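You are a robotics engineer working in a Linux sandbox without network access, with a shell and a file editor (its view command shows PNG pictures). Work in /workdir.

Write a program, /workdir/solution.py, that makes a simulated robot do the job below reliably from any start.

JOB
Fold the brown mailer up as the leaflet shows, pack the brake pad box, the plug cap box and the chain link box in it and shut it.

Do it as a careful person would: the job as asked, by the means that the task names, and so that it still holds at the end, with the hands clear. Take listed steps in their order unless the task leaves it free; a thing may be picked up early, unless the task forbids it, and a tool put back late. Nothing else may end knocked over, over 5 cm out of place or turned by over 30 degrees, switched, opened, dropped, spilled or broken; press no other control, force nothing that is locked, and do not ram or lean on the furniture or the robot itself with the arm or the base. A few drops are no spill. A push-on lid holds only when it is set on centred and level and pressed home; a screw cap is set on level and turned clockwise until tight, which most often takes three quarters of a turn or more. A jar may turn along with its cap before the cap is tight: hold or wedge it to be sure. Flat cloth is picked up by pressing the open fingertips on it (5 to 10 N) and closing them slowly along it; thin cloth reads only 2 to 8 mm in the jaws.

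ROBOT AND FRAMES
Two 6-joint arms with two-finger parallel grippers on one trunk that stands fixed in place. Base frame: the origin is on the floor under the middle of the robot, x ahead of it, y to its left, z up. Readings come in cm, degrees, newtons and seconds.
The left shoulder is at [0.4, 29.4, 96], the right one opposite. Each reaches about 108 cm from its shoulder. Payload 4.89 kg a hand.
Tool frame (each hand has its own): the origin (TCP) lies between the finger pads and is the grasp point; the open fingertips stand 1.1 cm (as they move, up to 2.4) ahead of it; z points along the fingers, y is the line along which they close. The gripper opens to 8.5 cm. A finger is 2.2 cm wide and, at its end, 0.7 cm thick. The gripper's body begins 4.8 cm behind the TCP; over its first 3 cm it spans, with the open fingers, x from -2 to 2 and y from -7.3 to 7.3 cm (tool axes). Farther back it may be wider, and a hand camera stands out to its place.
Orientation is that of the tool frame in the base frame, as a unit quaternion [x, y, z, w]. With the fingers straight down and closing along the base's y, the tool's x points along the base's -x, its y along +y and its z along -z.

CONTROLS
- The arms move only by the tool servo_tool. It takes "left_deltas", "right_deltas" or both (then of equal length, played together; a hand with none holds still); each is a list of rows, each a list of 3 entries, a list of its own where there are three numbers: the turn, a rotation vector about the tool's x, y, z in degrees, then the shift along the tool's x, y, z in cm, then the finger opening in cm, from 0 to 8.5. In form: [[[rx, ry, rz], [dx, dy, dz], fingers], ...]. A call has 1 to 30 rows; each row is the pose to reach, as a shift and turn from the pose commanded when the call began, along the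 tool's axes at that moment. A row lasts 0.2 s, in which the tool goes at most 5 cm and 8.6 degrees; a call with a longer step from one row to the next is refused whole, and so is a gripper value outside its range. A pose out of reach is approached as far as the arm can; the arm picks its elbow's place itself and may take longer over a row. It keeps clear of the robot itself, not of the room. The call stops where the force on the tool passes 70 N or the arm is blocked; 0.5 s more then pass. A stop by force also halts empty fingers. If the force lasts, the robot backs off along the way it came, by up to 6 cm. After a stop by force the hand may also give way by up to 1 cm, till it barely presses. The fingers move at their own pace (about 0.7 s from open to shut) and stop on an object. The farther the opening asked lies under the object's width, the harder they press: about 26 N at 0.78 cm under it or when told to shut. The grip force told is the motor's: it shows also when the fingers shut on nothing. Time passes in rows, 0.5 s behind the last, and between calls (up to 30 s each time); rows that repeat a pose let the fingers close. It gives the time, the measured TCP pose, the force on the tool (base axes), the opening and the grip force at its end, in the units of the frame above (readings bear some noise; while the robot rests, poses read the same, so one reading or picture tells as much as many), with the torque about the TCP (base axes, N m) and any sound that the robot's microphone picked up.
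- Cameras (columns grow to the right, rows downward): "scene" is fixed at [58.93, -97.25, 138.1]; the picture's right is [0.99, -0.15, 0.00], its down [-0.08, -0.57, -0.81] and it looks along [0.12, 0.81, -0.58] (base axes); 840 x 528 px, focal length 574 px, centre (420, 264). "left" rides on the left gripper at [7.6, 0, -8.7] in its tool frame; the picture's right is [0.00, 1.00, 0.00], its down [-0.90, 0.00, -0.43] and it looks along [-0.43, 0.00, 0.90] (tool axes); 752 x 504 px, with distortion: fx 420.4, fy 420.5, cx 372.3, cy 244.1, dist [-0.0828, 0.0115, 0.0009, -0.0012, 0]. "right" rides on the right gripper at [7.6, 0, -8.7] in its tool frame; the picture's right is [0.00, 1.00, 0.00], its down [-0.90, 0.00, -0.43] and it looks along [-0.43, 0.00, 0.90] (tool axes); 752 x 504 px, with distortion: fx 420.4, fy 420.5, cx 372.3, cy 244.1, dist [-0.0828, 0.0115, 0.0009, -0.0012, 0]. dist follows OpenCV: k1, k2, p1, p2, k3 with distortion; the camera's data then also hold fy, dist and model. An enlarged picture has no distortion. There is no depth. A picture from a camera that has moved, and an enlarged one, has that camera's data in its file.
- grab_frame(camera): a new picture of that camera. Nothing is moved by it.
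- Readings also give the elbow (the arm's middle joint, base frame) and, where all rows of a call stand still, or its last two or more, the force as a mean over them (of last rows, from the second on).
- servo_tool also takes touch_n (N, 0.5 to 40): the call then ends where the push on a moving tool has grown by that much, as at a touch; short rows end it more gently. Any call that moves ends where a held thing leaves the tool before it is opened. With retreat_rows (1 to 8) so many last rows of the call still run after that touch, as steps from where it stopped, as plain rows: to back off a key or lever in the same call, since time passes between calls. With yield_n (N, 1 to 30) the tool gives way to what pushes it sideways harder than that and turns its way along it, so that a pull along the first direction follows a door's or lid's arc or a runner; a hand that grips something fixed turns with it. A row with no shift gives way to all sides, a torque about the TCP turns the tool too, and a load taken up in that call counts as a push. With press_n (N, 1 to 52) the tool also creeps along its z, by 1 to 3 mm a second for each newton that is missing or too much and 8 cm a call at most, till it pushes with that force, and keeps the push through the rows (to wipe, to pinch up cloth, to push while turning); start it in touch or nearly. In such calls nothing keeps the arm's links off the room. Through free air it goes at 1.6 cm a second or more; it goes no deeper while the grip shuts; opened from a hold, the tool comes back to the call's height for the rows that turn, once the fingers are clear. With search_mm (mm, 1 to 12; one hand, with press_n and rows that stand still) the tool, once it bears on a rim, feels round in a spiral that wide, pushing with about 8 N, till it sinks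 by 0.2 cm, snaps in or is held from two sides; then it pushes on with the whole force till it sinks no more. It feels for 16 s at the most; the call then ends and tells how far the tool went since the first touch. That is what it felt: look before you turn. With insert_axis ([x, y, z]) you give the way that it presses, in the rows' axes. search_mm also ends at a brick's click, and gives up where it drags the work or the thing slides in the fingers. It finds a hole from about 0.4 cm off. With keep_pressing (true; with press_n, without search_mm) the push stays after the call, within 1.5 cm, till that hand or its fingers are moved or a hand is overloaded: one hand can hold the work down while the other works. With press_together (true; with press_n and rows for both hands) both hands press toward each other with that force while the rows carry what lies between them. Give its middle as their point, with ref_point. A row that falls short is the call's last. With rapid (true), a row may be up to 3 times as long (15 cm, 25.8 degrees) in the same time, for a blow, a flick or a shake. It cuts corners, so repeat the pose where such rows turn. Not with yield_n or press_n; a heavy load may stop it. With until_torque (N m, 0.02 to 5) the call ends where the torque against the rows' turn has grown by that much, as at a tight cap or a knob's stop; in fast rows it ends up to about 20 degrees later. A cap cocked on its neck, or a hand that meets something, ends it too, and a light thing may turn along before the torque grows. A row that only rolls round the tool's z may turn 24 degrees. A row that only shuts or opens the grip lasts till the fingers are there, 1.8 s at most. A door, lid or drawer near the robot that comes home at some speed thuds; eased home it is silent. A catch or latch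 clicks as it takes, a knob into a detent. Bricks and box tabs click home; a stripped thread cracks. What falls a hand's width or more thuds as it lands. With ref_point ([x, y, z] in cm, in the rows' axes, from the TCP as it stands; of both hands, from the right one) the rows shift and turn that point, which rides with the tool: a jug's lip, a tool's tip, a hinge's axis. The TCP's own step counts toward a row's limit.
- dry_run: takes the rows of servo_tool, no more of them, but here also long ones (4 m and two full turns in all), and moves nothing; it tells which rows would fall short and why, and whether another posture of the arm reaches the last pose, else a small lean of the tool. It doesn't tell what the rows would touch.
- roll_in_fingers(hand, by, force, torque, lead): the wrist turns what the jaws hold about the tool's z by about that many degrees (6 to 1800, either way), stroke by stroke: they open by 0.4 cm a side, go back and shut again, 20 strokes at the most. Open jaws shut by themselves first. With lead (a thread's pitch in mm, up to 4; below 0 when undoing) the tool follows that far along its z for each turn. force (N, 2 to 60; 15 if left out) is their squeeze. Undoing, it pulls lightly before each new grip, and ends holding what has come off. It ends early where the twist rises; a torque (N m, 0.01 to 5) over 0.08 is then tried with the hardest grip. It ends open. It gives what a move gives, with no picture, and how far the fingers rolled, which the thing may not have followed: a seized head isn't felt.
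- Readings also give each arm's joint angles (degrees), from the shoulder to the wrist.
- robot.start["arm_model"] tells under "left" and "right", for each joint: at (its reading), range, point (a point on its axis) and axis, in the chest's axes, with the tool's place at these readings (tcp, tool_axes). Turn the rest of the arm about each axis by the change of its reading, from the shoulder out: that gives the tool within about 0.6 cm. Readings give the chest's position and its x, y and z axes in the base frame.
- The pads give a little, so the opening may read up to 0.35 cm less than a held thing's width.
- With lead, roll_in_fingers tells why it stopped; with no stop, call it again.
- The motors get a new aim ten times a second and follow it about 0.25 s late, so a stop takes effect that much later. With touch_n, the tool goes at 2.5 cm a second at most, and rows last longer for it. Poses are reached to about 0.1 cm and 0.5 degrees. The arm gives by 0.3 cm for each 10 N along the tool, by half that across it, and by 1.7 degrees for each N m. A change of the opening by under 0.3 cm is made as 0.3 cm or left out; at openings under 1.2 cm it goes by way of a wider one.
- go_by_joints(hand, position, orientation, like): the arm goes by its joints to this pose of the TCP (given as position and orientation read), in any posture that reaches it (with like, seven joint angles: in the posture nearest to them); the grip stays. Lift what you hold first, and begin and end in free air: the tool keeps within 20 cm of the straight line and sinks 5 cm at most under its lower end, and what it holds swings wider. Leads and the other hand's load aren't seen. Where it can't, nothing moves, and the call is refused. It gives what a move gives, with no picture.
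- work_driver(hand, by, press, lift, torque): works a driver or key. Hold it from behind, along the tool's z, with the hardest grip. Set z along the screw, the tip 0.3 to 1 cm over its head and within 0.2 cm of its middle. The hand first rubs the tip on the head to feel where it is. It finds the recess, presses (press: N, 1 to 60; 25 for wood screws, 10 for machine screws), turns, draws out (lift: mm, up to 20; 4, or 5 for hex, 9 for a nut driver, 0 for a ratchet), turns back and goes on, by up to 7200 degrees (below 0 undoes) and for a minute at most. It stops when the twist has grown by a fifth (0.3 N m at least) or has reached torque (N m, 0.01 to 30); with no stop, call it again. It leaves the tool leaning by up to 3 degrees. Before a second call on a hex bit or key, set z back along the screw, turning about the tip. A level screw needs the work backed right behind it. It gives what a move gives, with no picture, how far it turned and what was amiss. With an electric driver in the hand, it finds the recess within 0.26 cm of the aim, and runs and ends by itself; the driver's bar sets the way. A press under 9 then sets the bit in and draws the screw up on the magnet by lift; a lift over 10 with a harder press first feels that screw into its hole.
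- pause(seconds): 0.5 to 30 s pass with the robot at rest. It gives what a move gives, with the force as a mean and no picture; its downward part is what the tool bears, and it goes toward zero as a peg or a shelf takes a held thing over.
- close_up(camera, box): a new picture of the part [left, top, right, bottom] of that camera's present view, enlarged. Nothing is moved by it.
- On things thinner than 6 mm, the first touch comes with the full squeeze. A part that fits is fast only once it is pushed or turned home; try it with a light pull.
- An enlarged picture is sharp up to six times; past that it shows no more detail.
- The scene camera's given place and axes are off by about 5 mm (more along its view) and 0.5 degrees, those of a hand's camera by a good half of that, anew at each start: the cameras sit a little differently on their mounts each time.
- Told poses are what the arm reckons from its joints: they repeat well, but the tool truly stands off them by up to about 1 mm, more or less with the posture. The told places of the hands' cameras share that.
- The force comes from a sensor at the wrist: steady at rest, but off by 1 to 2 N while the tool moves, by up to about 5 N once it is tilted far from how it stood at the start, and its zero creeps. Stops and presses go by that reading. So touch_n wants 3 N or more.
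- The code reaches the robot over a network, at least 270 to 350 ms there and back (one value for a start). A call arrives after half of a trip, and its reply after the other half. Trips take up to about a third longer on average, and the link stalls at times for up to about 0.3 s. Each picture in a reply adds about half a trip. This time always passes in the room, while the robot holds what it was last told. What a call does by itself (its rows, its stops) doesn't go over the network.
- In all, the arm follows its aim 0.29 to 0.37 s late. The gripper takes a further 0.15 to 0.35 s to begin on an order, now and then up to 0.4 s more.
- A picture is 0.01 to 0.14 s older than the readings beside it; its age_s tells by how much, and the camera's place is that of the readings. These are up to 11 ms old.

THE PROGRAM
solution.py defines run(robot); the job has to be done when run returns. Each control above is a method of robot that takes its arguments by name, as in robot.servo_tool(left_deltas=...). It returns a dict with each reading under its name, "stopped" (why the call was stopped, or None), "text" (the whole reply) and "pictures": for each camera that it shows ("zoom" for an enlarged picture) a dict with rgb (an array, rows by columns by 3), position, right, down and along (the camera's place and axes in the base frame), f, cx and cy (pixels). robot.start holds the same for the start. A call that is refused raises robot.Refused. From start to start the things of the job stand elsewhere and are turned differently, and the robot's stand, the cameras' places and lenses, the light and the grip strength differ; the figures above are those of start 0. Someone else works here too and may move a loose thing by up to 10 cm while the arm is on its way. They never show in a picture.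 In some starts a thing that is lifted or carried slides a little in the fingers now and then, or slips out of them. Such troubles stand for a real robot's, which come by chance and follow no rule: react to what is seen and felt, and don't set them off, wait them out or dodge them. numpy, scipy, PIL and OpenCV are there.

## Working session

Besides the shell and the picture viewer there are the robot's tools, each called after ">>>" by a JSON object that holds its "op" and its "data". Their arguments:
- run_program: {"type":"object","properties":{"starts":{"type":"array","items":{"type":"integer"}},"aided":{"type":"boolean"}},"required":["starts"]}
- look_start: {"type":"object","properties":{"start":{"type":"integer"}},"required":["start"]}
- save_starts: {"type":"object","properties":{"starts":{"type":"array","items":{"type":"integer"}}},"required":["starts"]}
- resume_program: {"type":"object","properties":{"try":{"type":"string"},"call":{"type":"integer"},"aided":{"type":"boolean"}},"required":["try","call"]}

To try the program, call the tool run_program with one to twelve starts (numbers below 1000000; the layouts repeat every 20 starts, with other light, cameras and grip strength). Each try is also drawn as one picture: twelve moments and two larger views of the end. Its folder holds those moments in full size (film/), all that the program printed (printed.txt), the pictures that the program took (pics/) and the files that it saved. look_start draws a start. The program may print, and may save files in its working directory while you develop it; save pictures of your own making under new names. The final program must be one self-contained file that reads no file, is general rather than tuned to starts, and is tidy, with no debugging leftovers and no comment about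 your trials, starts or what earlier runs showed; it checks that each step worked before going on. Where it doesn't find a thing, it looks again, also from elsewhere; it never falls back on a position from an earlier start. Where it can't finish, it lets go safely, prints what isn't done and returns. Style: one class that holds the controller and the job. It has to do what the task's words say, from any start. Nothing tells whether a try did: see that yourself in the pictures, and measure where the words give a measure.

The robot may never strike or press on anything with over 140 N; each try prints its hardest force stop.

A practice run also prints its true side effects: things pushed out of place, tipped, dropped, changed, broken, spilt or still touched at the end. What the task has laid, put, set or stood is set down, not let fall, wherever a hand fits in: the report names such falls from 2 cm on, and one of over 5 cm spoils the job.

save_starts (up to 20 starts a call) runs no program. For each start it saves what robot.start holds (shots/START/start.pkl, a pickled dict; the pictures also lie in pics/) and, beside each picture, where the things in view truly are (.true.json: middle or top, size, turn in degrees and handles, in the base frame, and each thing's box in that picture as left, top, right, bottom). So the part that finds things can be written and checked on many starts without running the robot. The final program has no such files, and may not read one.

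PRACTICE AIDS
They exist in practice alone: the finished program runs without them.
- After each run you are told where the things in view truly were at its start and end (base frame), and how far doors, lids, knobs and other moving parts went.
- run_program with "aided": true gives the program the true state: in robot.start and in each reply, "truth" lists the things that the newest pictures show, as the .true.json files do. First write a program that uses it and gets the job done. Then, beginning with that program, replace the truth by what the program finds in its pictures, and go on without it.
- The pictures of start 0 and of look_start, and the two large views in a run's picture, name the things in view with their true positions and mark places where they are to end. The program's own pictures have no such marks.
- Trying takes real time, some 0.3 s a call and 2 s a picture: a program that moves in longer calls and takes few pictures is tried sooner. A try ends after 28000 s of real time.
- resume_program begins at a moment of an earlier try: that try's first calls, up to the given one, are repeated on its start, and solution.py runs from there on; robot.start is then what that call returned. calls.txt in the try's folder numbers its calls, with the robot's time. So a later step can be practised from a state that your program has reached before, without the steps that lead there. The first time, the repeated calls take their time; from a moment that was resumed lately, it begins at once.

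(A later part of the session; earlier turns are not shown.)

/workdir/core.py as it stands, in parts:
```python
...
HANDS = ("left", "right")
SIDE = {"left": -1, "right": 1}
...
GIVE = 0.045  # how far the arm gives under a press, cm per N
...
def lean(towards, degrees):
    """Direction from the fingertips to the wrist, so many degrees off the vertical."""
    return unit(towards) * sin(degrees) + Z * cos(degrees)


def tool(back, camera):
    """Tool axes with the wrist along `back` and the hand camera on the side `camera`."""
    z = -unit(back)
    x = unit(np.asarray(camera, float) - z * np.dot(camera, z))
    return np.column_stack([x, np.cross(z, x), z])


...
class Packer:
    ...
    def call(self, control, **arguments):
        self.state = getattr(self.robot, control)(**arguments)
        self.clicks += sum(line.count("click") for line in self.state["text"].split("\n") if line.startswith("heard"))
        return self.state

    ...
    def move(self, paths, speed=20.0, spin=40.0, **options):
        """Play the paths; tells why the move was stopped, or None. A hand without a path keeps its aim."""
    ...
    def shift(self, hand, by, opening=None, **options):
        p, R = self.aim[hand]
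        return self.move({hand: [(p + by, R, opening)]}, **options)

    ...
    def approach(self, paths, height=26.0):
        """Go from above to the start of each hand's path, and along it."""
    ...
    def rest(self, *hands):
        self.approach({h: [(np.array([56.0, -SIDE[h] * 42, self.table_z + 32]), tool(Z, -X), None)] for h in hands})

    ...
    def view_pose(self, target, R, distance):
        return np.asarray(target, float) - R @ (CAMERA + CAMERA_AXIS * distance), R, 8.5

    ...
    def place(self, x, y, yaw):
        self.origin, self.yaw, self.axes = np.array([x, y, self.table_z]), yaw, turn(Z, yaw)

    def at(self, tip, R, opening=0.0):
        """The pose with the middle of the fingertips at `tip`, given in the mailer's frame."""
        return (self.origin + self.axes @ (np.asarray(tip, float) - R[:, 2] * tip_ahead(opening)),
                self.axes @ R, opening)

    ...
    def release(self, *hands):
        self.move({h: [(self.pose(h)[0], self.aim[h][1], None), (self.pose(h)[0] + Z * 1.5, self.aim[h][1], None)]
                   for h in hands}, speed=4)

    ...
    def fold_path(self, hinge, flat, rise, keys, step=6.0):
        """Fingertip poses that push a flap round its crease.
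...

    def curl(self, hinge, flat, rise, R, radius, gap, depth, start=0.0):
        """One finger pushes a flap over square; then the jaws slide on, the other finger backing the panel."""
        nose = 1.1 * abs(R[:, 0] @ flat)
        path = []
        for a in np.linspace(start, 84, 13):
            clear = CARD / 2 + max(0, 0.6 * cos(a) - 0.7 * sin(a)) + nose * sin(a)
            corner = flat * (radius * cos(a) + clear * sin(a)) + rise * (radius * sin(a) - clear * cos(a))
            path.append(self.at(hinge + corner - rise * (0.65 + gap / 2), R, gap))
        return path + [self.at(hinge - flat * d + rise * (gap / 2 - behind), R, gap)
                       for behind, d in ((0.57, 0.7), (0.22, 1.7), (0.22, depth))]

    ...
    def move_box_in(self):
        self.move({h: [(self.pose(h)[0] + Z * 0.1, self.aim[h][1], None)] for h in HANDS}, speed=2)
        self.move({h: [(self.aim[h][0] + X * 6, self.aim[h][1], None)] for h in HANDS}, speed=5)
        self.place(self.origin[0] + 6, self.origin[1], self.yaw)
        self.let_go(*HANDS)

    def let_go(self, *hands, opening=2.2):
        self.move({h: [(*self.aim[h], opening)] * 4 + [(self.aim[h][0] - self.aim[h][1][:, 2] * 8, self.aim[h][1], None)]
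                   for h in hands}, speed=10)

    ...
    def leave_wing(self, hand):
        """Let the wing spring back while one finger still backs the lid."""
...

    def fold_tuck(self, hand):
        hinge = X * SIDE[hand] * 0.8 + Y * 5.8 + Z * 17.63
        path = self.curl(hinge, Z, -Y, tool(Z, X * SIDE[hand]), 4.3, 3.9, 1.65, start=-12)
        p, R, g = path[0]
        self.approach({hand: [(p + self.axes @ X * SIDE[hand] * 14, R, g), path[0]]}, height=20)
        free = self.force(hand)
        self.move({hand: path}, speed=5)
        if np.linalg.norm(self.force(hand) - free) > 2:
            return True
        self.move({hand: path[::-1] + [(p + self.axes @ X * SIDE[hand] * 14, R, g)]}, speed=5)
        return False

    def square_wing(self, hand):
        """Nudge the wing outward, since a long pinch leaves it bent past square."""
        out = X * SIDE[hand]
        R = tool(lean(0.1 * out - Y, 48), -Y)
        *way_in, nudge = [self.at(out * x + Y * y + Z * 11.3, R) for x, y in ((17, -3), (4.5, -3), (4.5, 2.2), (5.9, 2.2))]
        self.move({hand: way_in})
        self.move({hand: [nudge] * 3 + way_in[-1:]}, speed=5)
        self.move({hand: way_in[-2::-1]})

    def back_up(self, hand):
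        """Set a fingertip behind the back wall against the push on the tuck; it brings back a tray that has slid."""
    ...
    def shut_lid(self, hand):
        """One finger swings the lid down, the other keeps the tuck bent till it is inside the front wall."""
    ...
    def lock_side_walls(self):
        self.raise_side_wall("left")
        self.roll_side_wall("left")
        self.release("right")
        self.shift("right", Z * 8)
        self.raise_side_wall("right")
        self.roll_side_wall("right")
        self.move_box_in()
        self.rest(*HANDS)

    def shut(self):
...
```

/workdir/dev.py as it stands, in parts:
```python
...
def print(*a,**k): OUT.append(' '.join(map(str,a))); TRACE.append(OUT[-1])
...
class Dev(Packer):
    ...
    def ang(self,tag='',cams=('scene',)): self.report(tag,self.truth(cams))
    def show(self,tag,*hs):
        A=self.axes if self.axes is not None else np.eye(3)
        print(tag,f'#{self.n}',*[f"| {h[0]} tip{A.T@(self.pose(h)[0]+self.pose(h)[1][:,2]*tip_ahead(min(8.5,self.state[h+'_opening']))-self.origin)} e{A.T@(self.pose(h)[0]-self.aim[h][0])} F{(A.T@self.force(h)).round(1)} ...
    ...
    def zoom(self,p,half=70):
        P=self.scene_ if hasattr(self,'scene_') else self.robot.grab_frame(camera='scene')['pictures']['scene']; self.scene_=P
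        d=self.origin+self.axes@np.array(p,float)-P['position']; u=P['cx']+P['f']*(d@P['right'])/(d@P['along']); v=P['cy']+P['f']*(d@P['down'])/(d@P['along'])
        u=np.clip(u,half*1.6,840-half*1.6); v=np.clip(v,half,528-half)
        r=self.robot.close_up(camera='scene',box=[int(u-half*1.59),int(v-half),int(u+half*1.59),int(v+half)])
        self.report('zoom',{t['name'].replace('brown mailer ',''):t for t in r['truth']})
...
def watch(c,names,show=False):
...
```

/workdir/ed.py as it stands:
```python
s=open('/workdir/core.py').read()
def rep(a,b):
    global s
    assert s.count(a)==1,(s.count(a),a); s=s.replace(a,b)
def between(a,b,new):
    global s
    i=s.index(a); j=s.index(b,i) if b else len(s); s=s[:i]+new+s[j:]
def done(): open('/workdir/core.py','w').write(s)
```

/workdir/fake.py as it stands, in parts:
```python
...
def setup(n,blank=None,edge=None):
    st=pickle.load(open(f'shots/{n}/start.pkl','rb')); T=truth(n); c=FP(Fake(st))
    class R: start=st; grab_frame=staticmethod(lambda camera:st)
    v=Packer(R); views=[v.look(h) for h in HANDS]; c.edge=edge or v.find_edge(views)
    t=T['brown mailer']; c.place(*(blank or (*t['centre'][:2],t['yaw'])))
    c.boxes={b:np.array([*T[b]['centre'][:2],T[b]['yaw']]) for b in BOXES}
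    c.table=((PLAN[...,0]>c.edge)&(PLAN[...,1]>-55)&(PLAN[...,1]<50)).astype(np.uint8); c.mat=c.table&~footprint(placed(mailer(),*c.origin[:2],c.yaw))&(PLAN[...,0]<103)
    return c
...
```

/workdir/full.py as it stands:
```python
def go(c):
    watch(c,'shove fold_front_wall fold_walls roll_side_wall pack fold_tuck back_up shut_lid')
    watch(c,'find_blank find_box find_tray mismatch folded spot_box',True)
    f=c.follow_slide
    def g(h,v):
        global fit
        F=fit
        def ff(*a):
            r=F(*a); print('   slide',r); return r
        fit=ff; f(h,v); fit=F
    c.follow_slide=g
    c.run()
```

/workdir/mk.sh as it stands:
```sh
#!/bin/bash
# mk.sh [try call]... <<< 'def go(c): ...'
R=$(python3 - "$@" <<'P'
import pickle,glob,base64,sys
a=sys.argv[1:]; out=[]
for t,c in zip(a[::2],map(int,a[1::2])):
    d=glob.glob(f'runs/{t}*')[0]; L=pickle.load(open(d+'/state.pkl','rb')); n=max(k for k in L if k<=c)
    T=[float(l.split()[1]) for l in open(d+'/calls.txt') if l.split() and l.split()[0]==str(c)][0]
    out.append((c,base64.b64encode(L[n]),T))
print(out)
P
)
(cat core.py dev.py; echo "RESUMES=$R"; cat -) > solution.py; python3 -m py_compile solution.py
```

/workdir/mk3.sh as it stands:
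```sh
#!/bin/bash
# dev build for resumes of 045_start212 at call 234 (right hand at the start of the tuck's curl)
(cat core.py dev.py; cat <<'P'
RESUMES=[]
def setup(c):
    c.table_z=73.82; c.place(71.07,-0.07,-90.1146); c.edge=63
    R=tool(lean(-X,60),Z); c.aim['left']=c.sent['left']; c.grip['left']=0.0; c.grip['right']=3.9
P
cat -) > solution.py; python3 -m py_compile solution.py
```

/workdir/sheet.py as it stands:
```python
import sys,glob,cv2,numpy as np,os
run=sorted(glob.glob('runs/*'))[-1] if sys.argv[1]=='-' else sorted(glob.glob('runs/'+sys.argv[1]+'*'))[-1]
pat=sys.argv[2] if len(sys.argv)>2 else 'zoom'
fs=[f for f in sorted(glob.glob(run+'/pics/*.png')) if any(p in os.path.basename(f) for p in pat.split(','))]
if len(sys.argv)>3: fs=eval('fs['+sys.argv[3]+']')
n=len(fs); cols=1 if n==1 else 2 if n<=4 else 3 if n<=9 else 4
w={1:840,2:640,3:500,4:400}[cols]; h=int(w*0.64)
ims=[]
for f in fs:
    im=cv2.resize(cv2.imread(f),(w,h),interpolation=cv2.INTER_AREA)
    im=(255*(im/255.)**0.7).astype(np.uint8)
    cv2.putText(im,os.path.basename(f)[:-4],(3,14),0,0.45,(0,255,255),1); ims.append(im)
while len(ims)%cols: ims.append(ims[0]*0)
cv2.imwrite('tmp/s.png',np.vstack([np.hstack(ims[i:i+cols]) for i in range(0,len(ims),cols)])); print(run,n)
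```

```bash
cd /workdir && ./mk3.sh <<'E'
def go(c):
    setup(c)
    hand='right'
    hinge = X * SIDE[hand] * 0.8 + Y * 5.8 + Z * 17.63
    path = c.curl(hinge, Z, -Y, tool(Z, X * SIDE[hand]), 4.3, 3.9, 1.65, start=-12)
    c.move({hand:path},speed=5); c.show('curl'); c.ang('curl')
    c.leave_wing('left'); c.show('left'); c.ang('left')
    R=tool(lean(-X,70),Z)
    c.move({'left':[c.view_pose(c.origin+c.axes@[0,3,17],c.axes@R,30)]})
    c.robot.close_up(camera='left',box=[250,160,500,330])
    R=tool(lean(-X-0.8*Y,60),Z)
    c.move({'left':[c.view_pose(c.origin+c.axes@[0,3,17],c.axes@R,30)]})
    c.robot.close_up(camera='left',box=[250,160,500,330])
E
```

```text
(no output)
```

>>> {"op": "resume_program", "data": {"try": "045_start212", "call": 234, "aided": true}}

```text
start 212: the program ran to its end; ended at 698 s after 10 calls; force stops 0; side effects: parts mailer flap is still touched; picture: runs/056_start212/film.png
truly, at the start (base frame, cm): brown mailer middle [75.5, 3.9, 74.1], turned -70.0 degrees; brake pad box middle [71.3, 46.9, 74.8], turned 102.0 degrees; brown mailer inside top [75.9, 4.0, 74.3], turned -70.0 degrees; plug cap box middle [77.9, -25.6, 74.8], turned 86.0 degrees; chain link box middle [70.6, -17.8, 74.8], turned -137.0 degrees; brown mailer right front ear middle [71.1, -9.9, 74.1], turned to -0.0 degrees (shut 90.0, open 0.0); brown mailer left inner wall middle [68.9, 22.5, 74.1], turned to 0.0 degrees (shut 90.0, open 0.0); brown mailer left wall top middle [70.1, 19.1, 74.1], turned to 0.0 degrees (shut 90.0, open 0.0); brown mailer right inner wall middle [82.1, -14.7, 74.1], turned to 0.0 degrees (shut 90.0, open 0.0); brown mailer left outer wall middle [71.3, 15.8, 74.1], turned to -0.0 degrees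 (shut 90.0, open 0.0); brown mailer right wall top middle [81.0, -11.4, 74.1], turned to 0.0 degrees (shut 90.0, open 0.0); brown mailer left front ear middle [63.4, 11.8, 74.1], turned to -0.0 degrees (shut 90.0, open 0.0); brown mailer right outer wall middle [79.8, -8.0, 74.1], turned to -0.0 degrees (shut 90.0, open 0.0); brown mailer front wall middle [67.2, 0.9, 74.1], turned to 0.0 degrees (shut 90.0, open 0.0); brown mailer left back ear middle [79.9, 17.7, 74.1], turned to 0.0 degrees (shut 90.0, open 0.0); brown mailer right back ear middle [87.6, -4.0, 74.1], turned to 0.0 degrees (shut 90.0, open 0.0)
truly, at the end (base frame, cm): brown mailer middle [71.5, 0.0, 74.1], turned -91.0 degrees; brake pad box middle [71.7, 2.7, 75.1], turned 179.0 degrees; brown mailer inside top [71.9, 0.0, 74.3], turned -91.0 degrees; plug cap box middle [71.4, -3.1, 75.1], turned -1.0 degrees; chain link box middle [71.3, 2.1, 76.8], turned 179.0 degrees; brown mailer tuck flap middle [73.4, -0.1, 92.2], turned to 72.4 degrees (shut 90.0, open 0.0); brown mailer lid middle [76.7, -0.1, 86.1], turned to 4.7 degrees (shut 90.0, open 0.0); brown mailer right lid wing middle [74.2, -8.0, 85.9], turned to 97.0 degrees (shut 90.0, open 0.0); brown mailer left lid wing middle [74.5, 7.6, 85.9], turned to 103.5 degrees (shut 90.0, open 0.0); brown mailer right wall top middle [71.4, -9.0, 80.7], turned to 81.3 degrees (shut 90.0, open 0.0); brown mailer back wall middle [77.2, -0.1, 77.4], turned to 90.1 degrees (shut 90.0, open 0.0); brown mailer left wall top middle [71.7, 9.0, 80.7], turned to 80.0 degrees (shut 90.0, open 0.0); brown mailer right inner wall middle [71.4, -8.7, 77.6], turned to 98.0 degrees (shut 90.0, open 0.0); brown mailer right back ear middle [74.5, -9.1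, 77.3], turned to 89.5 degrees (shut 90.0, open 0.0); brown mailer right outer wall middle [71.3, -9.4, 77.4], turned to 89.6 degrees (shut 90.0, open 0.0); brown mailer front wall middle [65.9, 0.1, 77.4], turned to 89.5 degrees (shut 90.0, open 0.0)
truly, parts that move: brown mailer right front ear turns from 90 (shut) to 0 (open) degrees: -0 at the start, -0 to -0 on the way, -0 at the end; brown mailer left inner wall turns from 90 (shut) to 0 (open) degrees: 0 at the start, 0 to 99.3 on the way, 99.3 at the end; brown mailer left wall top turns from 90 (shut) to 0 (open) degrees: 0 at the start, 0 to 80 on the way, 80 at the end; brown mailer right inner wall turns from 90 (shut) to 0 (open) degrees: 0 at the start, 0 to 98 on the way, 98 at the end; brown mailer left outer wall turns from 90 (shut) to 0 (open) degrees: -0 at the start, -0 to 89.7 on the way, 89.7 at the end; brown mailer right wall top turns from 90 (shut) to 0 (open) degrees: 0 at the start, 0 to 81.3 on the way, 81.3 at the end; brown mailer left front ear turns from 90 (shut) to 0 (open) degrees: -0 at the start, -0 to -0 on the way, -0 at the end; brown mailer right outer wall turns from 90 (shut) to 0 (open) degrees: -0 at the start, -0 to 89.6 on the way, 89.6 at the end
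```

```bash
cd /workdir && cat runs/056*/log.txt | cut -c1-200; python3 sheet.py - zoom
```

```text
curl #1 | l tip[-5.36  5.61 12.33] e[-0.03 -0.01 -0.05] F[ 1.3 -0.6  0.4] g0.87 | r tip[ 0.74  4.08 16.33] e[-0.05  0.    0.28] F[0.3 0.1 6.5] g4.37
  [curl] #2 B=90 F=90 lBE=90 lI=99 lW=172 lO=90 lT=80 Lid=3 rW=97 rT=81 Tuck=70 pose [ 71.5   0.  -91. ] tilt 0 off [-0.07  0.43] -0.9
left #5 | l tip[-16.19   2.48  12.18] e[-0.   -0.07 -0.02] F[ 0.7 -0.8  0.3] g7.28 | r tip[ 0.76  4.04 16.14] e[-0.05 -0.03  0.07] F[ 1.6 -2.1  5.6] g4.51
  [left] #6 B=90 lBE=90 lI=99 lW=104 lO=90 lT=80 Lid=5 rI=98 rW=97 rT=81 Tuck=72 pose [ 71.5   0.  -91. ] tilt 0 off [-0.07  0.43] -0.9
runs/056_start212 2
```

View /workdir/tmp/s.png

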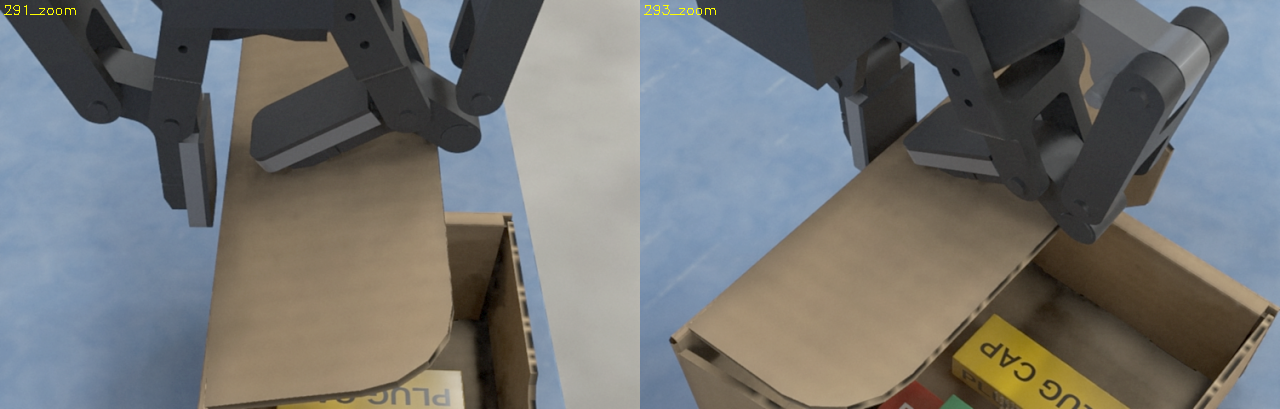

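```bash
cd /workdir && python3 - <<'E'
from ed import *
rep('''    def curl(self, hinge, flat, rise, R, radius, gap, depth, start=0.0):
        """One finger pushes a flap over square; then the jaws slide on, the other finger backing the panel."""''',
'''    def curl(self, hinge, flat, rise, R, radius, gap, depth, start=0.0, behind=0.22):
        """One finger pushes a flap over square; then the jaws slide on, the other finger `behind` the panel."""''')
rep('''        return path + [self.at(hinge - flat * d + rise * (gap / 2 - behind), R, gap)
                       for behind, d in ((0.57, 0.7), (0.22, 1.7), (0.22, depth))]''',
'''        return path + [self.at(hinge - flat * d + rise * (gap / 2 - behind - slack), R, gap)
                       for slack, d in ((0.35, 0.7), (0, 1.7), (0, depth))]''')
between('    def fold_tuck(self, hand):','    def square_wing(', '''    def fold_tuck(self, hand):
        """Break the crease with shut fingers, as one alone would buckle; then hold the flap bent between the jaws."""
        out = X * SIDE[hand]
        hinge, R = out * 0.8 + Y * 5.8 + Z * 17.63, tool(Z, out)
        stroke = self.fold_path(hinge, Z, -Y, [(-12, 4.3, 0 * X, Z, out), (110, 4.3, 0 * X, Z, out)])
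        aside = (stroke[0][0] + self.axes @ out * 14, *stroke[0][1:])
        self.approach({hand: [aside, stroke[0]]}, height=20)
        self.move({hand: stroke + stroke[::-1]}, speed=7)
        path = self.curl(hinge, Z, -Y, R, 4.3, 4.7, 1.65, start=-12, behind=1.0)
        self.move({hand: path[:1] * 3 + path + [self.at(hinge - Y * 1.73 - Z * 1.65, R, 3.9)] * 5}, speed=5)
        if abs(self.state[hand + "_opening"] - 3.9) < 0.3:
            return True
        self.move({hand: path[::-1] + [aside]}, speed=5)
        return False

''')
done()
E
./mk3.sh <<'E'
def go(c):
    setup(c)
    watch(c,'fold_tuck leave_wing square_wing back_up shut_lid')
    c.shift('right',c.axes@X*14)
    mv=c.move
    def m(paths,*a,**k):
        r=mv(paths,*a,**k); c.show('m','right'); c.ang(''); return r
    c.move=m
    print(c.fold_tuck('right')); print(c.state['text'][:1200])
    c.move=mv
    c.leave_wing('left'); c.square_wing('left'); c.back_up('left'); c.show('bu')
    c.shut_lid('right')
    c.shift("left", c.axes @ [-12, 3, 3]); c.rest('left'); c.zoom([0,0,5],70)
E
```

```text
(no output)
```

>>> {"op": "resume_program", "data": {"try": "045_start212", "call": 234, "aided": true}}

```text
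start 212: the program ran to its end; ended at 747 s after 26 calls; force stops 0; side effects: none; picture: runs/057_start212/film.png
truly, at the start (base frame, cm): brown mailer middle [75.5, 3.9, 74.1], turned -70.0 degrees; brake pad box middle [71.3, 46.9, 74.8], turned 102.0 degrees; brown mailer inside top [75.9, 4.0, 74.3], turned -70.0 degrees; plug cap box middle [77.9, -25.6, 74.8], turned 86.0 degrees; chain link box middle [70.6, -17.8, 74.8], turned -137.0 degrees; brown mailer right front ear middle [71.1, -9.9, 74.1], turned to -0.0 degrees (shut 90.0, open 0.0); brown mailer left inner wall middle [68.9, 22.5, 74.1], turned to 0.0 degrees (shut 90.0, open 0.0); brown mailer left wall top middle [70.1, 19.1, 74.1], turned to 0.0 degrees (shut 90.0, open 0.0); brown mailer right inner wall middle [82.1, -14.7, 74.1], turned to 0.0 degrees (shut 90.0, open 0.0); brown mailer left outer wall middle [71.3, 15.8, 74.1], turned to -0.0 degrees (shut 90.0, open 0.0); brown mailer right wall top middle [81.0, -11.4, 74.1], turned to 0.0 degrees (shut 90.0, open 0.0); brown mailer left front ear middle [63.4, 11.8, 74.1], turned to -0.0 degrees (shut 90.0, open 0.0); brown mailer right outer wall middle [79.8, -8.0, 74.1], turned to -0.0 degrees (shut 90.0, open 0.0); brown mailer front wall middle [67.2, 0.9, 74.1], turned to 0.0 degrees (shut 90.0, open 0.0); brown mailer left back ear middle [79.9, 17.7, 74.1], turned to 0.0 degrees (shut 90.0, open 0.0); brown mailer right back ear middle [87.6, -4.0, 74.1], turned to 0.0 degrees (shut 90.0, open 0.0)
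truly, at the end (base frame, cm): brown mailer middle [70.8, -0.2, 74.1], turned -90.0 degrees; brake pad box middle [70.9, 2.5, 75.1], turned 180.0 degrees; brown mailer inside top [71.2, -0.2, 74.3], turned -90.0 degrees; plug cap box middle [70.8, -3.3, 75.1], turned 0.0 degrees; chain link box middle [70.5, 2.0, 76.8], turned 180.0 degrees; brown mailer lid middle [70.8, -0.2, 80.5], turned to 90.7 degrees (shut 90.0, open 0.0); brown mailer tuck flap middle [65.4, -0.2, 77.4], turned to 88.9 degrees (shut 90.0, open 0.0); brown mailer front wall middle [65.1, -0.2, 77.4], turned to 89.2 degrees (shut 90.0, open 0.0); brown mailer right wall top middle [70.7, -9.2, 80.7], turned to 81.4 degrees (shut 90.0, open 0.0); brown mailer left wall top middle [70.8, 8.8, 80.7], turned to 80.0 degrees (shut 90.0, open 0.0); brown mailer right lid wing middle [70.8, -8.1, 78.1], turned to 96.9 degrees (shut 90.0, open 0.0); brown mailer right front ear middle [67.6, -9.2, 77.3], turned to 89.5 degrees (shut 90.0, open 0.0); brown mailer right inner wall middle [70.7, -8.8, 77.6], turned to 97.9 degrees (shut 90.0, open 0.0); brown mailer left lid wing middle [70.9, 7.9, 78.1], turned to 92.7 degrees (shut 90.0, open 0.0); brown mailer right outer wall middle [70.7, -9.5, 77.4], turned to 89.6 degrees (shut 90.0, open 0.0); brown mailer left front ear middle [67.6, 8.8, 77.3], turned to 89.5 degrees (shut 90.0, open 0.0)
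truly, parts that move: brown mailer right front ear turns from 90 (shut) to 0 (open) degrees: -0 at the start, -0 to 89.5 on the way, 89.5 at the end; brown mailer left inner wall turns from 90 (shut) to 0 (open) degrees: 0 at the start, 0 to 99.3 on the way, 99.3 at the end; brown mailer left wall top turns from 90 (shut) to 0 (open) degrees: 0 at the start, 0 to 80 on the way, 80 at the end; brown mailer right inner wall turns from 90 (shut) to 0 (open) degrees: 0 at the start, 0 to 98 on the way, 97.9 at the end; brown mailer left outer wall turns from 90 (shut) to 0 (open) degrees: -0 at the start, -0 to 89.7 on the way, 89.7 at the end; brown mailer right wall top turns from 90 (shut) to 0 (open) degrees: 0 at the start, 0 to 81.4 on the way, 81.4 at the end; brown mailer left front ear turns from 90 (shut) to 0 (open) degrees: -0 at the start, -0 to 89.5 on the way, 89.5 at the end; brown mailer right outer wall turns from 90 (shut) to 0 (open) degrees: -0 at the start, -0 to 89.6 on the way, 89.6 at the end
```

```bash
cd /workdir && cat runs/057*/log.txt | cut -c1-400
```

```text
m #2 | r tip[ 0.68  8.16 21.5 ] e[-0.12 -0.02 -0.02] F[ 0.2 -0.5  0.5] g0.0
  [] #3 B=90 F=90 lBE=90 lI=99 lW=172 lO=90 lT=80 rW=97 rT=81 pose [ 71.3  -0.2 -89. ] tilt 0 off [0.13 0.23] 1.1
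m #5 | r tip[ 0.81  8.12 21.49] e[ 0.02 -0.05 -0.03] F[ 0.7 -1.4  0.7] g0.0
  [] #6 B=90 F=90 lBE=90 lI=99 lW=172 lO=90 lT=80 rW=97 rT=81 Tuck=52 pose [ 71.4  -0.2 -89. ] tilt 0 off [0.13 0.33] 1.1
m #7 | r tip[ 0.78  4.12 16.1 ] e[-0.01  0.05  0.11] F[0.7 1.2 3.7] g4.0
  [] #8 B=90 F=90 lBE=90 lI=99 lW=172 lO=90 lT=80 rW=97 rT=81 Tuck=115 pose [ 71.3  -0.2 -89. ] tilt 0 off [0.13 0.23] 1.1
  [fold_tuck right] #9 B=90 F=90 lBE=90 lI=99 lW=172 lO=90 lT=80 rW=97 rT=81 Tuck=115 pose [ 71.3  -0.2 -89. ] tilt 0 off [0.13 0.23] 1.1
True
time_s: 699.4
left_position: [76.7, 7.4, 87.41]
left_orientation: [-0.609, 0.616, -0.353, -0.354]
left_wrist_force: [-3.8, 1.5, 0.4]
left_mean force: [-3.62, 1.52, 0.53]
left_ft_torque: [0.1, -0.24, 0.07]
left_opening: 0.73
left_finger_force: 20.6
left_joint angles: [0.2, 46.9, 0.0, 83.7, 130.5, 30.0, 89.6]
left_elbow: [37.09, 41.2, 125.0]
right_position: [75.19, -0.87, 92.16]
right_orientation: [0.708, -0.706, -0.002, -0.002]
right_wrist_force: [1.2, -0.7, 3.7]
right_mean force: [1.19, -0.82, 3.73]
right_ft_torque: [0.01, -0.11, -0.01]
right_opening: 4.0
right_finger_force: 1.3
right_joint angles: [21.0, 47.0, 0.0, 55.8, 102.8, 89.7, -69.1]
right_elbow: [34.8, -30.21, 125.0]
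right joints allow a turn about the tool's z of: [240.0, -100.0]
chest position: [0.0, 0.0, 96.0]
chest axes: [[1.0, 0.0, 0.0001], [0.0, 1.0, 0.0], [-0.0001, 0.0, 1.0]]
  [leave_wing left] #13 B=90 lBE=90 lI=99 lW=111 lO=90 lT=80 Lid=2 rI=98 rW=97 rT=81 Tuck=115 pose [ 71.4  -0.2 -89. ] tilt 0 off [0.13 0.33] 1.1
  [square_wing left] #17 B=90 lBE=90 lI=99 lW=93 lO=90 lT=80 Lid=3 rI=98 rW=97 rT=81 Tuck=115 pose [ 71.4  -0.2 -89. ] tilt 0 off [0.13 0.33] 1.1
  [back_up left] #20 B=90 F=90 lBE=90 lI=99 lW=93 lO=90 lT=80 Lid=2 rBE=90 rW=97 Tuck=115 pose [ 71.3  -0.2 -89. ] tilt 0 off [0.13 0.23] 1.1
bu #20 | l tip[-1.58  7.01  2.9 ] e[-0.08  0.17  0.09] F[-0.   3.2  0.7] g0.0 | r tip[ 0.79  4.02 16.09] e[ 0.   -0.05  0.11] F[ 1.3 -1.8  2.7] g3.89
  [shut_lid right] #23 B=91 F=89 lBE=90 lI=99 lW=93 lO=90 lT=80 Lid=91 rW=97 rT=81 Tuck=89 pose [ 70.8  -0.2 -90. ] tilt 0 off [ 0.13 -0.27] 0.1
  [zoom] #26 B=91 F=89 lW=93 lT=80 Lid=91 rFE=90 rI=98 rW=97 rO=90 rT=81 Tuck=89 pose [ 70.8  -0.2 -90. ] tilt 0 off [ 0.13 -0.27] 0.1
```

```bash
cd /workdir && python3 - <<'E'
from ed import *
rep('''        stroke = self.fold_path(hinge, Z, -Y, [(-12, 4.3, 0 * X, Z, out), (110, 4.3, 0 * X, Z, out)])''',
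'''        stroke = self.fold_path(hinge, Z, -Y, [(-12, 4.3, 0 * X, Z, out), (105, 4.3, 0 * X, Z, out)], step=10)''')
rep('''        self.move({hand: stroke + stroke[::-1]}, speed=7)
        path = self.curl(hinge, Z, -Y, R, 4.3, 4.7, 1.65, start=-12, behind=1.0)''',
'''        self.move({hand: stroke + stroke[:2:-1]}, speed=7)
        path = self.curl(hinge, Z, -Y, R, 4.3, 4.7, 1.65, start=15, behind=1.0)''')
rep('''        self.move({hand: path[::-1] + [aside]}, speed=5)
        return False

    def square_wing''','''        self.move({hand: path[::-1] + stroke[:1] + [aside]}, speed=7)
        return False

    def square_wing''')
rep('((17, -3), (4.5, -3), (4.5, 2.2), (5.9, 2.2))','((17, -3), (3.5, -3), (3.5, 2.2), (5.9, 2.2))')
rep('''    def let_go(self, *hands, opening=2.2):''','''    def level_rims(self):
        """Press the tops of both side walls level."""
        def rims(above):
            return {h: [self.at([SIDE[h] * 8.9, -0.8, 6.8 + above], tool(Z, -Y))] * 4 for h in HANDS}

        self.move(rims(1.2))
        self.move(rims(-15 * GIVE), speed=2)
        self.release(*HANDS)

    def let_go(self, *hands, opening=2.2):''')
rep('''        self.move_box_in()
        self.rest(*HANDS)''','''        self.move_box_in()
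        self.level_rims()
        self.rest(*HANDS)''')
done()
E
cat > t1.py <<'E'
def go(c):
    setup(c)
    watch(c,'fold_tuck leave_wing square_wing back_up shut_lid')
    c.shift('right',c.axes@X*14)
    c.place(c.origin[0]+OFF,c.origin[1],c.yaw)
    print(c.fold_tuck('right')); c.show('tuck')
    c.leave_wing('left'); c.square_wing('left'); c.back_up('left'); c.show('bu')
    c.shut_lid('right')
    c.shift("left", c.axes @ [-12, 3, 3]); c.rest('left'); c.rest('right')
    for _ in range(3): c.call('pause',seconds=30); c.ang('wait')
E
(echo OFF=-0.5; cat t1.py) | ./mk3.sh
```

```text
(no output)
```

>>> {"op": "resume_program", "data": {"try": "045_start212", "call": 234, "aided": true}}

```text
start 212: the program ran to its end; ended at 840 s after 29 calls; force stops 0; side effects: none; picture: runs/058_start212/film.png
truly, at the start (base frame, cm): brown mailer middle [75.5, 3.9, 74.1], turned -70.0 degrees; brake pad box middle [71.3, 46.9, 74.8], turned 102.0 degrees; brown mailer inside top [75.9, 4.0, 74.3], turned -70.0 degrees; plug cap box middle [77.9, -25.6, 74.8], turned 86.0 degrees; chain link box middle [70.6, -17.8, 74.8], turned -137.0 degrees; brown mailer right front ear middle [71.1, -9.9, 74.1], turned to -0.0 degrees (shut 90.0, open 0.0); brown mailer left inner wall middle [68.9, 22.5, 74.1], turned to 0.0 degrees (shut 90.0, open 0.0); brown mailer left wall top middle [70.1, 19.1, 74.1], turned to 0.0 degrees (shut 90.0, open 0.0); brown mailer right inner wall middle [82.1, -14.7, 74.1], turned to 0.0 degrees (shut 90.0, open 0.0); brown mailer left outer wall middle [71.3, 15.8, 74.1], turned to -0.0 degrees (shut 90.0, open 0.0); brown mailer right wall top middle [81.0, -11.4, 74.1], turned to 0.0 degrees (shut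 90.0, open 0.0); brown mailer left front ear middle [63.4, 11.8, 74.1], turned to -0.0 degrees (shut 90.0, open 0.0); brown mailer right outer wall middle [79.8, -8.0, 74.1], turned to -0.0 degrees (shut 90.0, open 0.0); brown mailer front wall middle [67.2, 0.9, 74.1], turned to 0.0 degrees (shut 90.0, open 0.0); brown mailer left back ear middle [79.9, 17.7, 74.1], turned to 0.0 degrees (shut 90.0, open 0.0); brown mailer right back ear middle [87.6, -4.0, 74.1], turned to 0.0 degrees (shut 90.0, open 0.0)
truly, at the end (base frame, cm): brown mailer middle [70.3, -0.2, 74.1], turned -90.0 degrees; brake pad box middle [70.5, 2.4, 75.1], turned 180.0 degrees; brown mailer inside top [70.7, -0.2, 74.3], turned -90.0 degrees; plug cap box middle [70.3, -3.4, 75.1], turned 0.0 degrees; chain link box middle [70.1, 1.8, 76.8], turned 180.0 degrees; brown mailer right wall top middle [70.3, -9.3, 80.7], turned to 81.4 degrees (shut 90.0, open 0.0); brown mailer left wall top middle [70.3, 8.8, 80.7], turned to 80.0 degrees (shut 90.0, open 0.0); brown mailer right front ear middle [67.1, -9.2, 77.3], turned to 89.5 degrees (shut 90.0, open 0.0)
truly, parts that move: brown mailer right front ear turns from 90 (shut) to 0 (open) degrees: -0 at the start, -0 to 89.5 on the way, 89.5 at the end; brown mailer left inner wall turns from 90 (shut) to 0 (open) degrees: 0 at the start, 0 to 99.3 on the way, 99.3 at the end; brown mailer left wall top turns from 90 (shut) to 0 (open) degrees: 0 at the start, 0 to 80 on the way, 80 at the end; brown mailer right inner wall turns from 90 (shut) to 0 (open) degrees: 0 at the start, 0 to 98 on the way, 97.9 at the end; brown mailer left outer wall turns from 90 (shut) to 0 (open) degrees: -0 at the start, -0 to 89.7 on the way, 89.7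 at the end; brown mailer right wall top turns from 90 (shut) to 0 (open) degrees: 0 at the start, 0 to 81.4 on the way, 81.4 at the end; brown mailer left front ear turns from 90 (shut) to 0 (open) degrees: -0 at the start, -0 to -0 on the way, -0 at the end; brown mailer right outer wall turns from 90 (shut) to 0 (open) degrees: -0 at the start, -0 to 89.6 on the way, 89.6 at the end
```

```bash
cd /workdir && cat runs/058*/log.txt | cut -c1-200; (echo OFF=0.7; cat t1.py) | ./mk3.sh
```

```text
  [fold_tuck right] #6 B=90 F=90 lBE=90 lI=99 lW=172 lO=90 lT=80 rW=97 rT=81 Tuck=114 pose [ 71.2  -0.2 -91. ] tilt 0 off [0.13 0.63] -0.9
True
tuck #6 | l tip[-5.27  5.98 12.35] e[ 0.05 -0.13 -0.04] F[ 0.4 -5.6  1.7] g0.76 | r tip[ 0.84  4.23 16.08] e[0.04 0.16 0.1 ] F[1.3 3.4 3.3] g3.89
  [leave_wing left] #10 B=90 lBE=90 lI=99 lW=104 lO=90 lT=80 Lid=2 rI=98 rW=97 rT=81 Tuck=114 pose [ 71.1  -0.2 -90. ] tilt 0 off [0.13 0.53] 0.1
  [square_wing left] #14 B=90 lBE=90 lI=99 lW=94 lO=90 lT=80 Lid=2 rI=98 rW=97 rT=81 Tuck=114 pose [ 71.1  -0.2 -90. ] tilt 0 off [0.13 0.53] 0.1
  [back_up left] #17 B=90 F=90 lBE=90 lI=99 lW=94 lO=90 lT=80 rBE=90 rW=97 Tuck=115 pose [ 70.7  -0.2 -90. ] tilt 0 off [0.13 0.13] 0.1
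bu #17 | l tip[-1.67  6.92  2.89] e[-0.18  0.07  0.08] F[-0.   3.3  1.4] g0.0 | r tip[ 0.86  4.   16.07] e[ 0.06 -0.07  0.11] F[ 1.6 -2.6  3.6] g3.75
  [shut_lid right] #20 B=91 F=89 lBE=90 lI=99 lW=94 lO=90 lT=80 Lid=91 rW=97 rT=81 Tuck=88 pose [ 70.3  -0.2 -90. ] tilt 0 off [ 0.13 -0.27] 0.1
  [wait] #25 lT=80 rFE=90 rT=81 pose [ 70.3  -0.2 -90. ] tilt 0 off [ 0.13 -0.27] 0.1
  [wait] #27 lT=80 rFE=90 rT=81 pose [ 70.3  -0.2 -90. ] tilt 0 off [ 0.13 -0.27] 0.1
  [wait] #29 lT=80 rFE=90 rT=81 pose [ 70.3  -0.2 -90. ] tilt 0 off [ 0.13 -0.27] 0.1
```

>>> {"op": "resume_program", "data": {"try": "045_start212", "call": 234, "aided": true}}

```text
start 212: the program ran to its end; ended at 836 s after 28 calls; force stops 0; side effects: none; picture: runs/059_start212/film.png
truly, at the start (base frame, cm): brown mailer middle [75.5, 3.9, 74.1], turned -70.0 degrees; brake pad box middle [71.3, 46.9, 74.8], turned 102.0 degrees; brown mailer inside top [75.9, 4.0, 74.3], turned -70.0 degrees; plug cap box middle [77.9, -25.6, 74.8], turned 86.0 degrees; chain link box middle [70.6, -17.8, 74.8], turned -137.0 degrees; brown mailer right front ear middle [71.1, -9.9, 74.1], turned to -0.0 degrees (shut 90.0, open 0.0); brown mailer left inner wall middle [68.9, 22.5, 74.1], turned to 0.0 degrees (shut 90.0, open 0.0); brown mailer left wall top middle [70.1, 19.1, 74.1], turned to 0.0 degrees (shut 90.0, open 0.0); brown mailer right inner wall middle [82.1, -14.7, 74.1], turned to 0.0 degrees (shut 90.0, open 0.0); brown mailer left outer wall middle [71.3, 15.8, 74.1], turned to -0.0 degrees (shut 90.0, open 0.0); brown mailer right wall top middle [81.0, -11.4, 74.1], turned to 0.0 degrees (shut 90.0, open 0.0); brown mailer left front ear middle [63.4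, 11.8, 74.1], turned to -0.0 degrees (shut 90.0, open 0.0); brown mailer right outer wall middle [79.8, -8.0, 74.1], turned to -0.0 degrees (shut 90.0, open 0.0); brown mailer front wall middle [67.2, 0.9, 74.1], turned to 0.0 degrees (shut 90.0, open 0.0); brown mailer left back ear middle [79.9, 17.7, 74.1], turned to 0.0 degrees (shut 90.0, open 0.0); brown mailer right back ear middle [87.6, -4.0, 74.1], turned to 0.0 degrees (shut 90.0, open 0.0)
truly, at the end (base frame, cm): brown mailer middle [71.6, 0.0, 74.1], turned -91.0 degrees; brake pad box middle [71.8, 2.7, 75.1], turned 179.0 degrees; brown mailer inside top [72.0, -0.1, 74.3], turned -91.0 degrees; plug cap box middle [71.5, -3.2, 75.1], turned -1.0 degrees; chain link box middle [71.4, 2.1, 76.8], turned 179.0 degrees; brown mailer right wall top middle [71.4, -9.1, 80.7], turned to 81.4 degrees (shut 90.0, open 0.0); brown mailer left wall top middle [71.7, 9.0, 80.7], turned to 80.0 degrees (shut 90.0, open 0.0)
truly, parts that move: brown mailer right front ear turns from 90 (shut) to 0 (open) degrees: -0 at the start, -0 to 89.5 on the way, 89.5 at the end; brown mailer left inner wall turns from 90 (shut) to 0 (open) degrees: 0 at the start, 0 to 99.3 on the way, 99.3 at the end; brown mailer left wall top turns from 90 (shut) to 0 (open) degrees: 0 at the start, 0 to 80 on the way, 80 at the end; brown mailer right inner wall turns from 90 (shut) to 0 (open) degrees: 0 at the start, 0 to 97.9 on the way, 97.9 at the end; brown mailer left outer wall turns from 90 (shut) to 0 (open) degrees: -0 at the start, -0 to 89.7 on the way, 89.7 at the end; brown mailer right wall top turns from 90 (shut) to 0 (open) degrees: 0 at the start, 0 to 81.4 on the way, 81.4 at the end; brown mailer left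 front ear turns from 90 (shut) to 0 (open) degrees: -0 at the start, -0 to -0 on the way, -0 at the end; brown mailer right outer wall turns from 90 (shut) to 0 (open) degrees: -0 at the start, -0 to 89.6 on the way, 89.6 at the end
```

```bash
cd /workdir && cat runs/059*/log.txt | cut -c1-200
```

```text
  [fold_tuck right] #5 B=90 F=90 lBE=90 lI=99 lW=172 lO=90 lT=80 rW=97 rT=81 Tuck=115 pose [ 71.4  -0.2 -89. ] tilt 0 off [ 0.13 -0.37] 1.1
True
tuck #5 | l tip[-5.39  4.98 12.39] e[-0.07  0.06  0.  ] F[-0.7 -0.9  0.3] g0.76 | r tip[ 0.8   4.06 16.31] e[ 0.   -0.01  0.32] F[ 1.8 -2.   7.6] g4.0
  [leave_wing left] #9 B=90 lBE=90 lI=99 lW=114 lO=90 lT=80 Lid=4 rBE=90 rW=97 rT=81 Tuck=115 pose [ 71.6  -0.1 -91. ] tilt 0 off [ 0.03 -0.17] -0.9
  [square_wing left] #13 B=90 lBE=90 lI=99 lW=95 lO=90 lT=80 Lid=4 rBE=90 rW=97 rT=81 Tuck=115 pose [ 71.9   0.  -92. ] tilt 0 off [-0.07  0.13] -1.9
  [back_up left] #16 B=90 F=90 lBE=90 lI=99 lW=95 lO=90 lT=80 Lid=3 rBE=90 rW=97 Tuck=115 pose [ 71.8   0.  -92. ] tilt 0 off [-0.07  0.03] -1.9
bu #16 | l tip[-1.48  6.9   2.84] e[0.02 0.06 0.04] F[ 0.9  2.1 -0.2] g0.0 | r tip[ 0.72  4.03 16.14] e[-0.08 -0.04  0.15] F[ 1.2 -1.4  3.5] g3.95
  [shut_lid right] #19 B=91 F=89 lBE=90 lI=99 lW=95 lO=90 lT=80 Lid=91 rW=97 rT=81 Tuck=88 pose [ 71.6   0.  -91. ] tilt 0 off [-0.07 -0.17] -0.9
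  [wait] #24 lT=80 rT=81 pose [ 71.6   0.  -91. ] tilt 0 off [-0.07 -0.17] -0.9
  [wait] #26 lT=80 rT=81 pose [ 71.6   0.  -91. ] tilt 0 off [-0.07 -0.17] -0.9
  [wait] #28 lT=80 rT=81 pose [ 71.6   0.  -91. ] tilt 0 off [-0.07 -0.17] -0.9
```

```bash
cd /workdir && ls runs/058_start212/film runs/058_start212/pics | tail -32; python3 - <<'E'
import cv2,glob,numpy as np
ims=[]
for r in ('058','059'):
    f=sorted(glob.glob(f'runs/{r}_start212/pics/*scene.png'))[-1]
    ims.append(cv2.resize(cv2.imread(f)[130:370,240:560],None,fx=2,fy=2,interpolation=cv2.INTER_CUBIC))
cv2.imwrite('tmp/s.png',np.hstack(ims))
E
```

```text
runs/058_start212/film:
00_675s.png
01_695s.png
02_706s.png
03_717s.png
04_726s.png
05_734s.png
06_734s.png
07_776s.png
08_777s.png
09_808s.png
10_840s.png
11_840s.png

runs/058_start212/pics:
289_scene.json
289_scene.png
293_scene.json
293_scene.png
297_scene.json
297_scene.png
300_scene.json
300_scene.png
303_scene.json
303_scene.png
309_scene.json
309_scene.png
311_scene.json
311_scene.png
313_scene.json
313_scene.png
```

View /workdir/runs/058_start212/film.png

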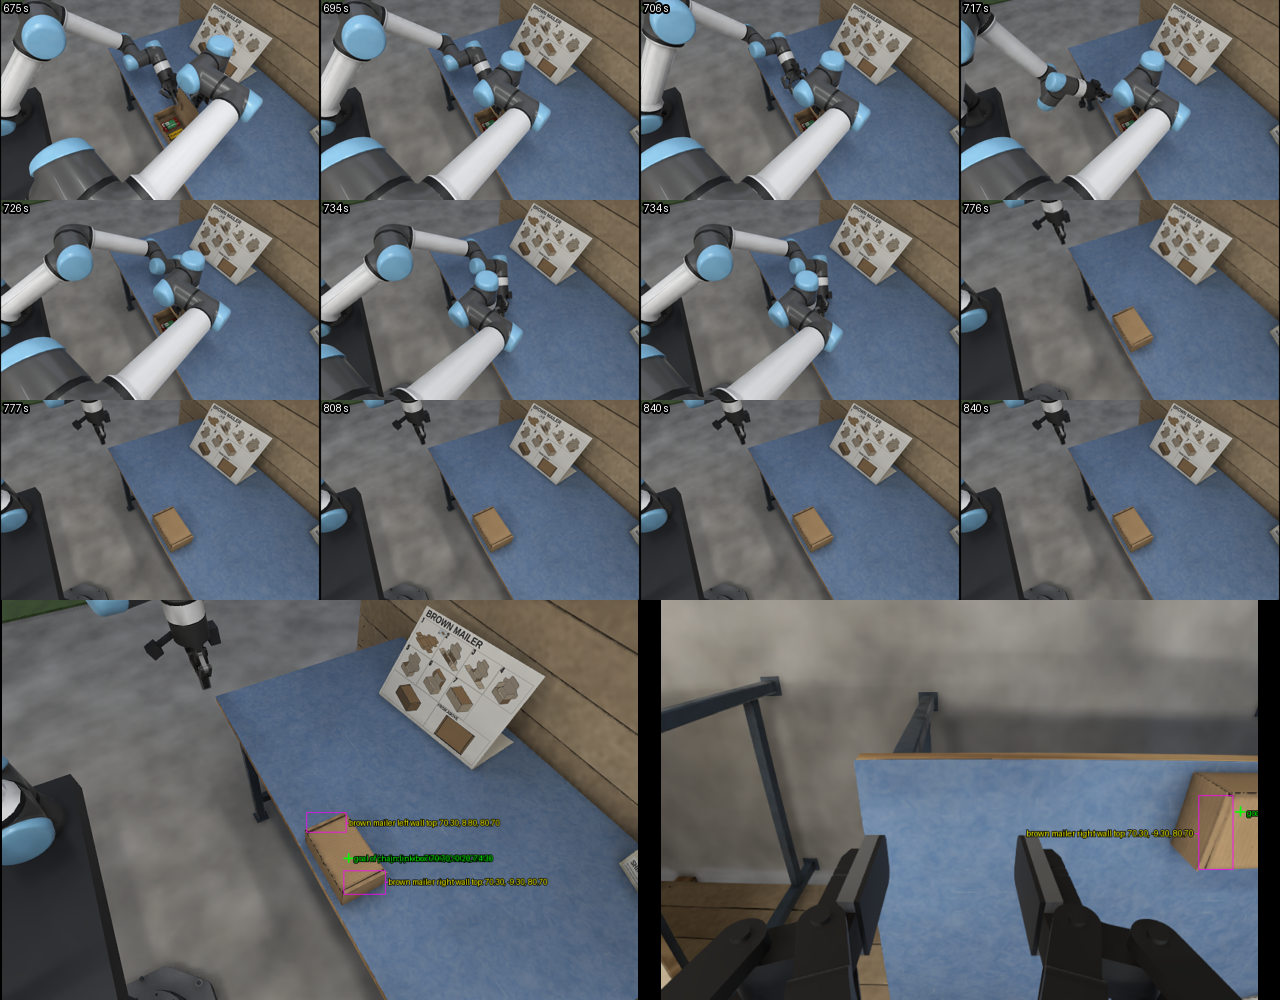

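```bash
cd /workdir && sed -i "s/watch(c,'shove fold_front_wall fold_walls roll_side_wall pack fold_tuck back_up shut_lid')/watch(c,'level_rims fold_tuck leave_wing square_wing back_up shut_lid')/; s/watch(c,'find_blank find_box find_tray mismatch folded spot_box',True)/watch(c,'find_tray fold_tuck',True)/" full.py && ./mk.sh < full.py && cat full.py
```

```text
def go(c):
    watch(c,'level_rims fold_tuck leave_wing square_wing back_up shut_lid')
    watch(c,'find_tray fold_tuck',True)
    f=c.follow_slide
    def g(h,v):
        global fit
        F=fit
        def ff(*a):
            r=F(*a); print('   slide',r); return r
        fit=ff; f(h,v); fit=F
    c.follow_slide=g
    c.run()
```

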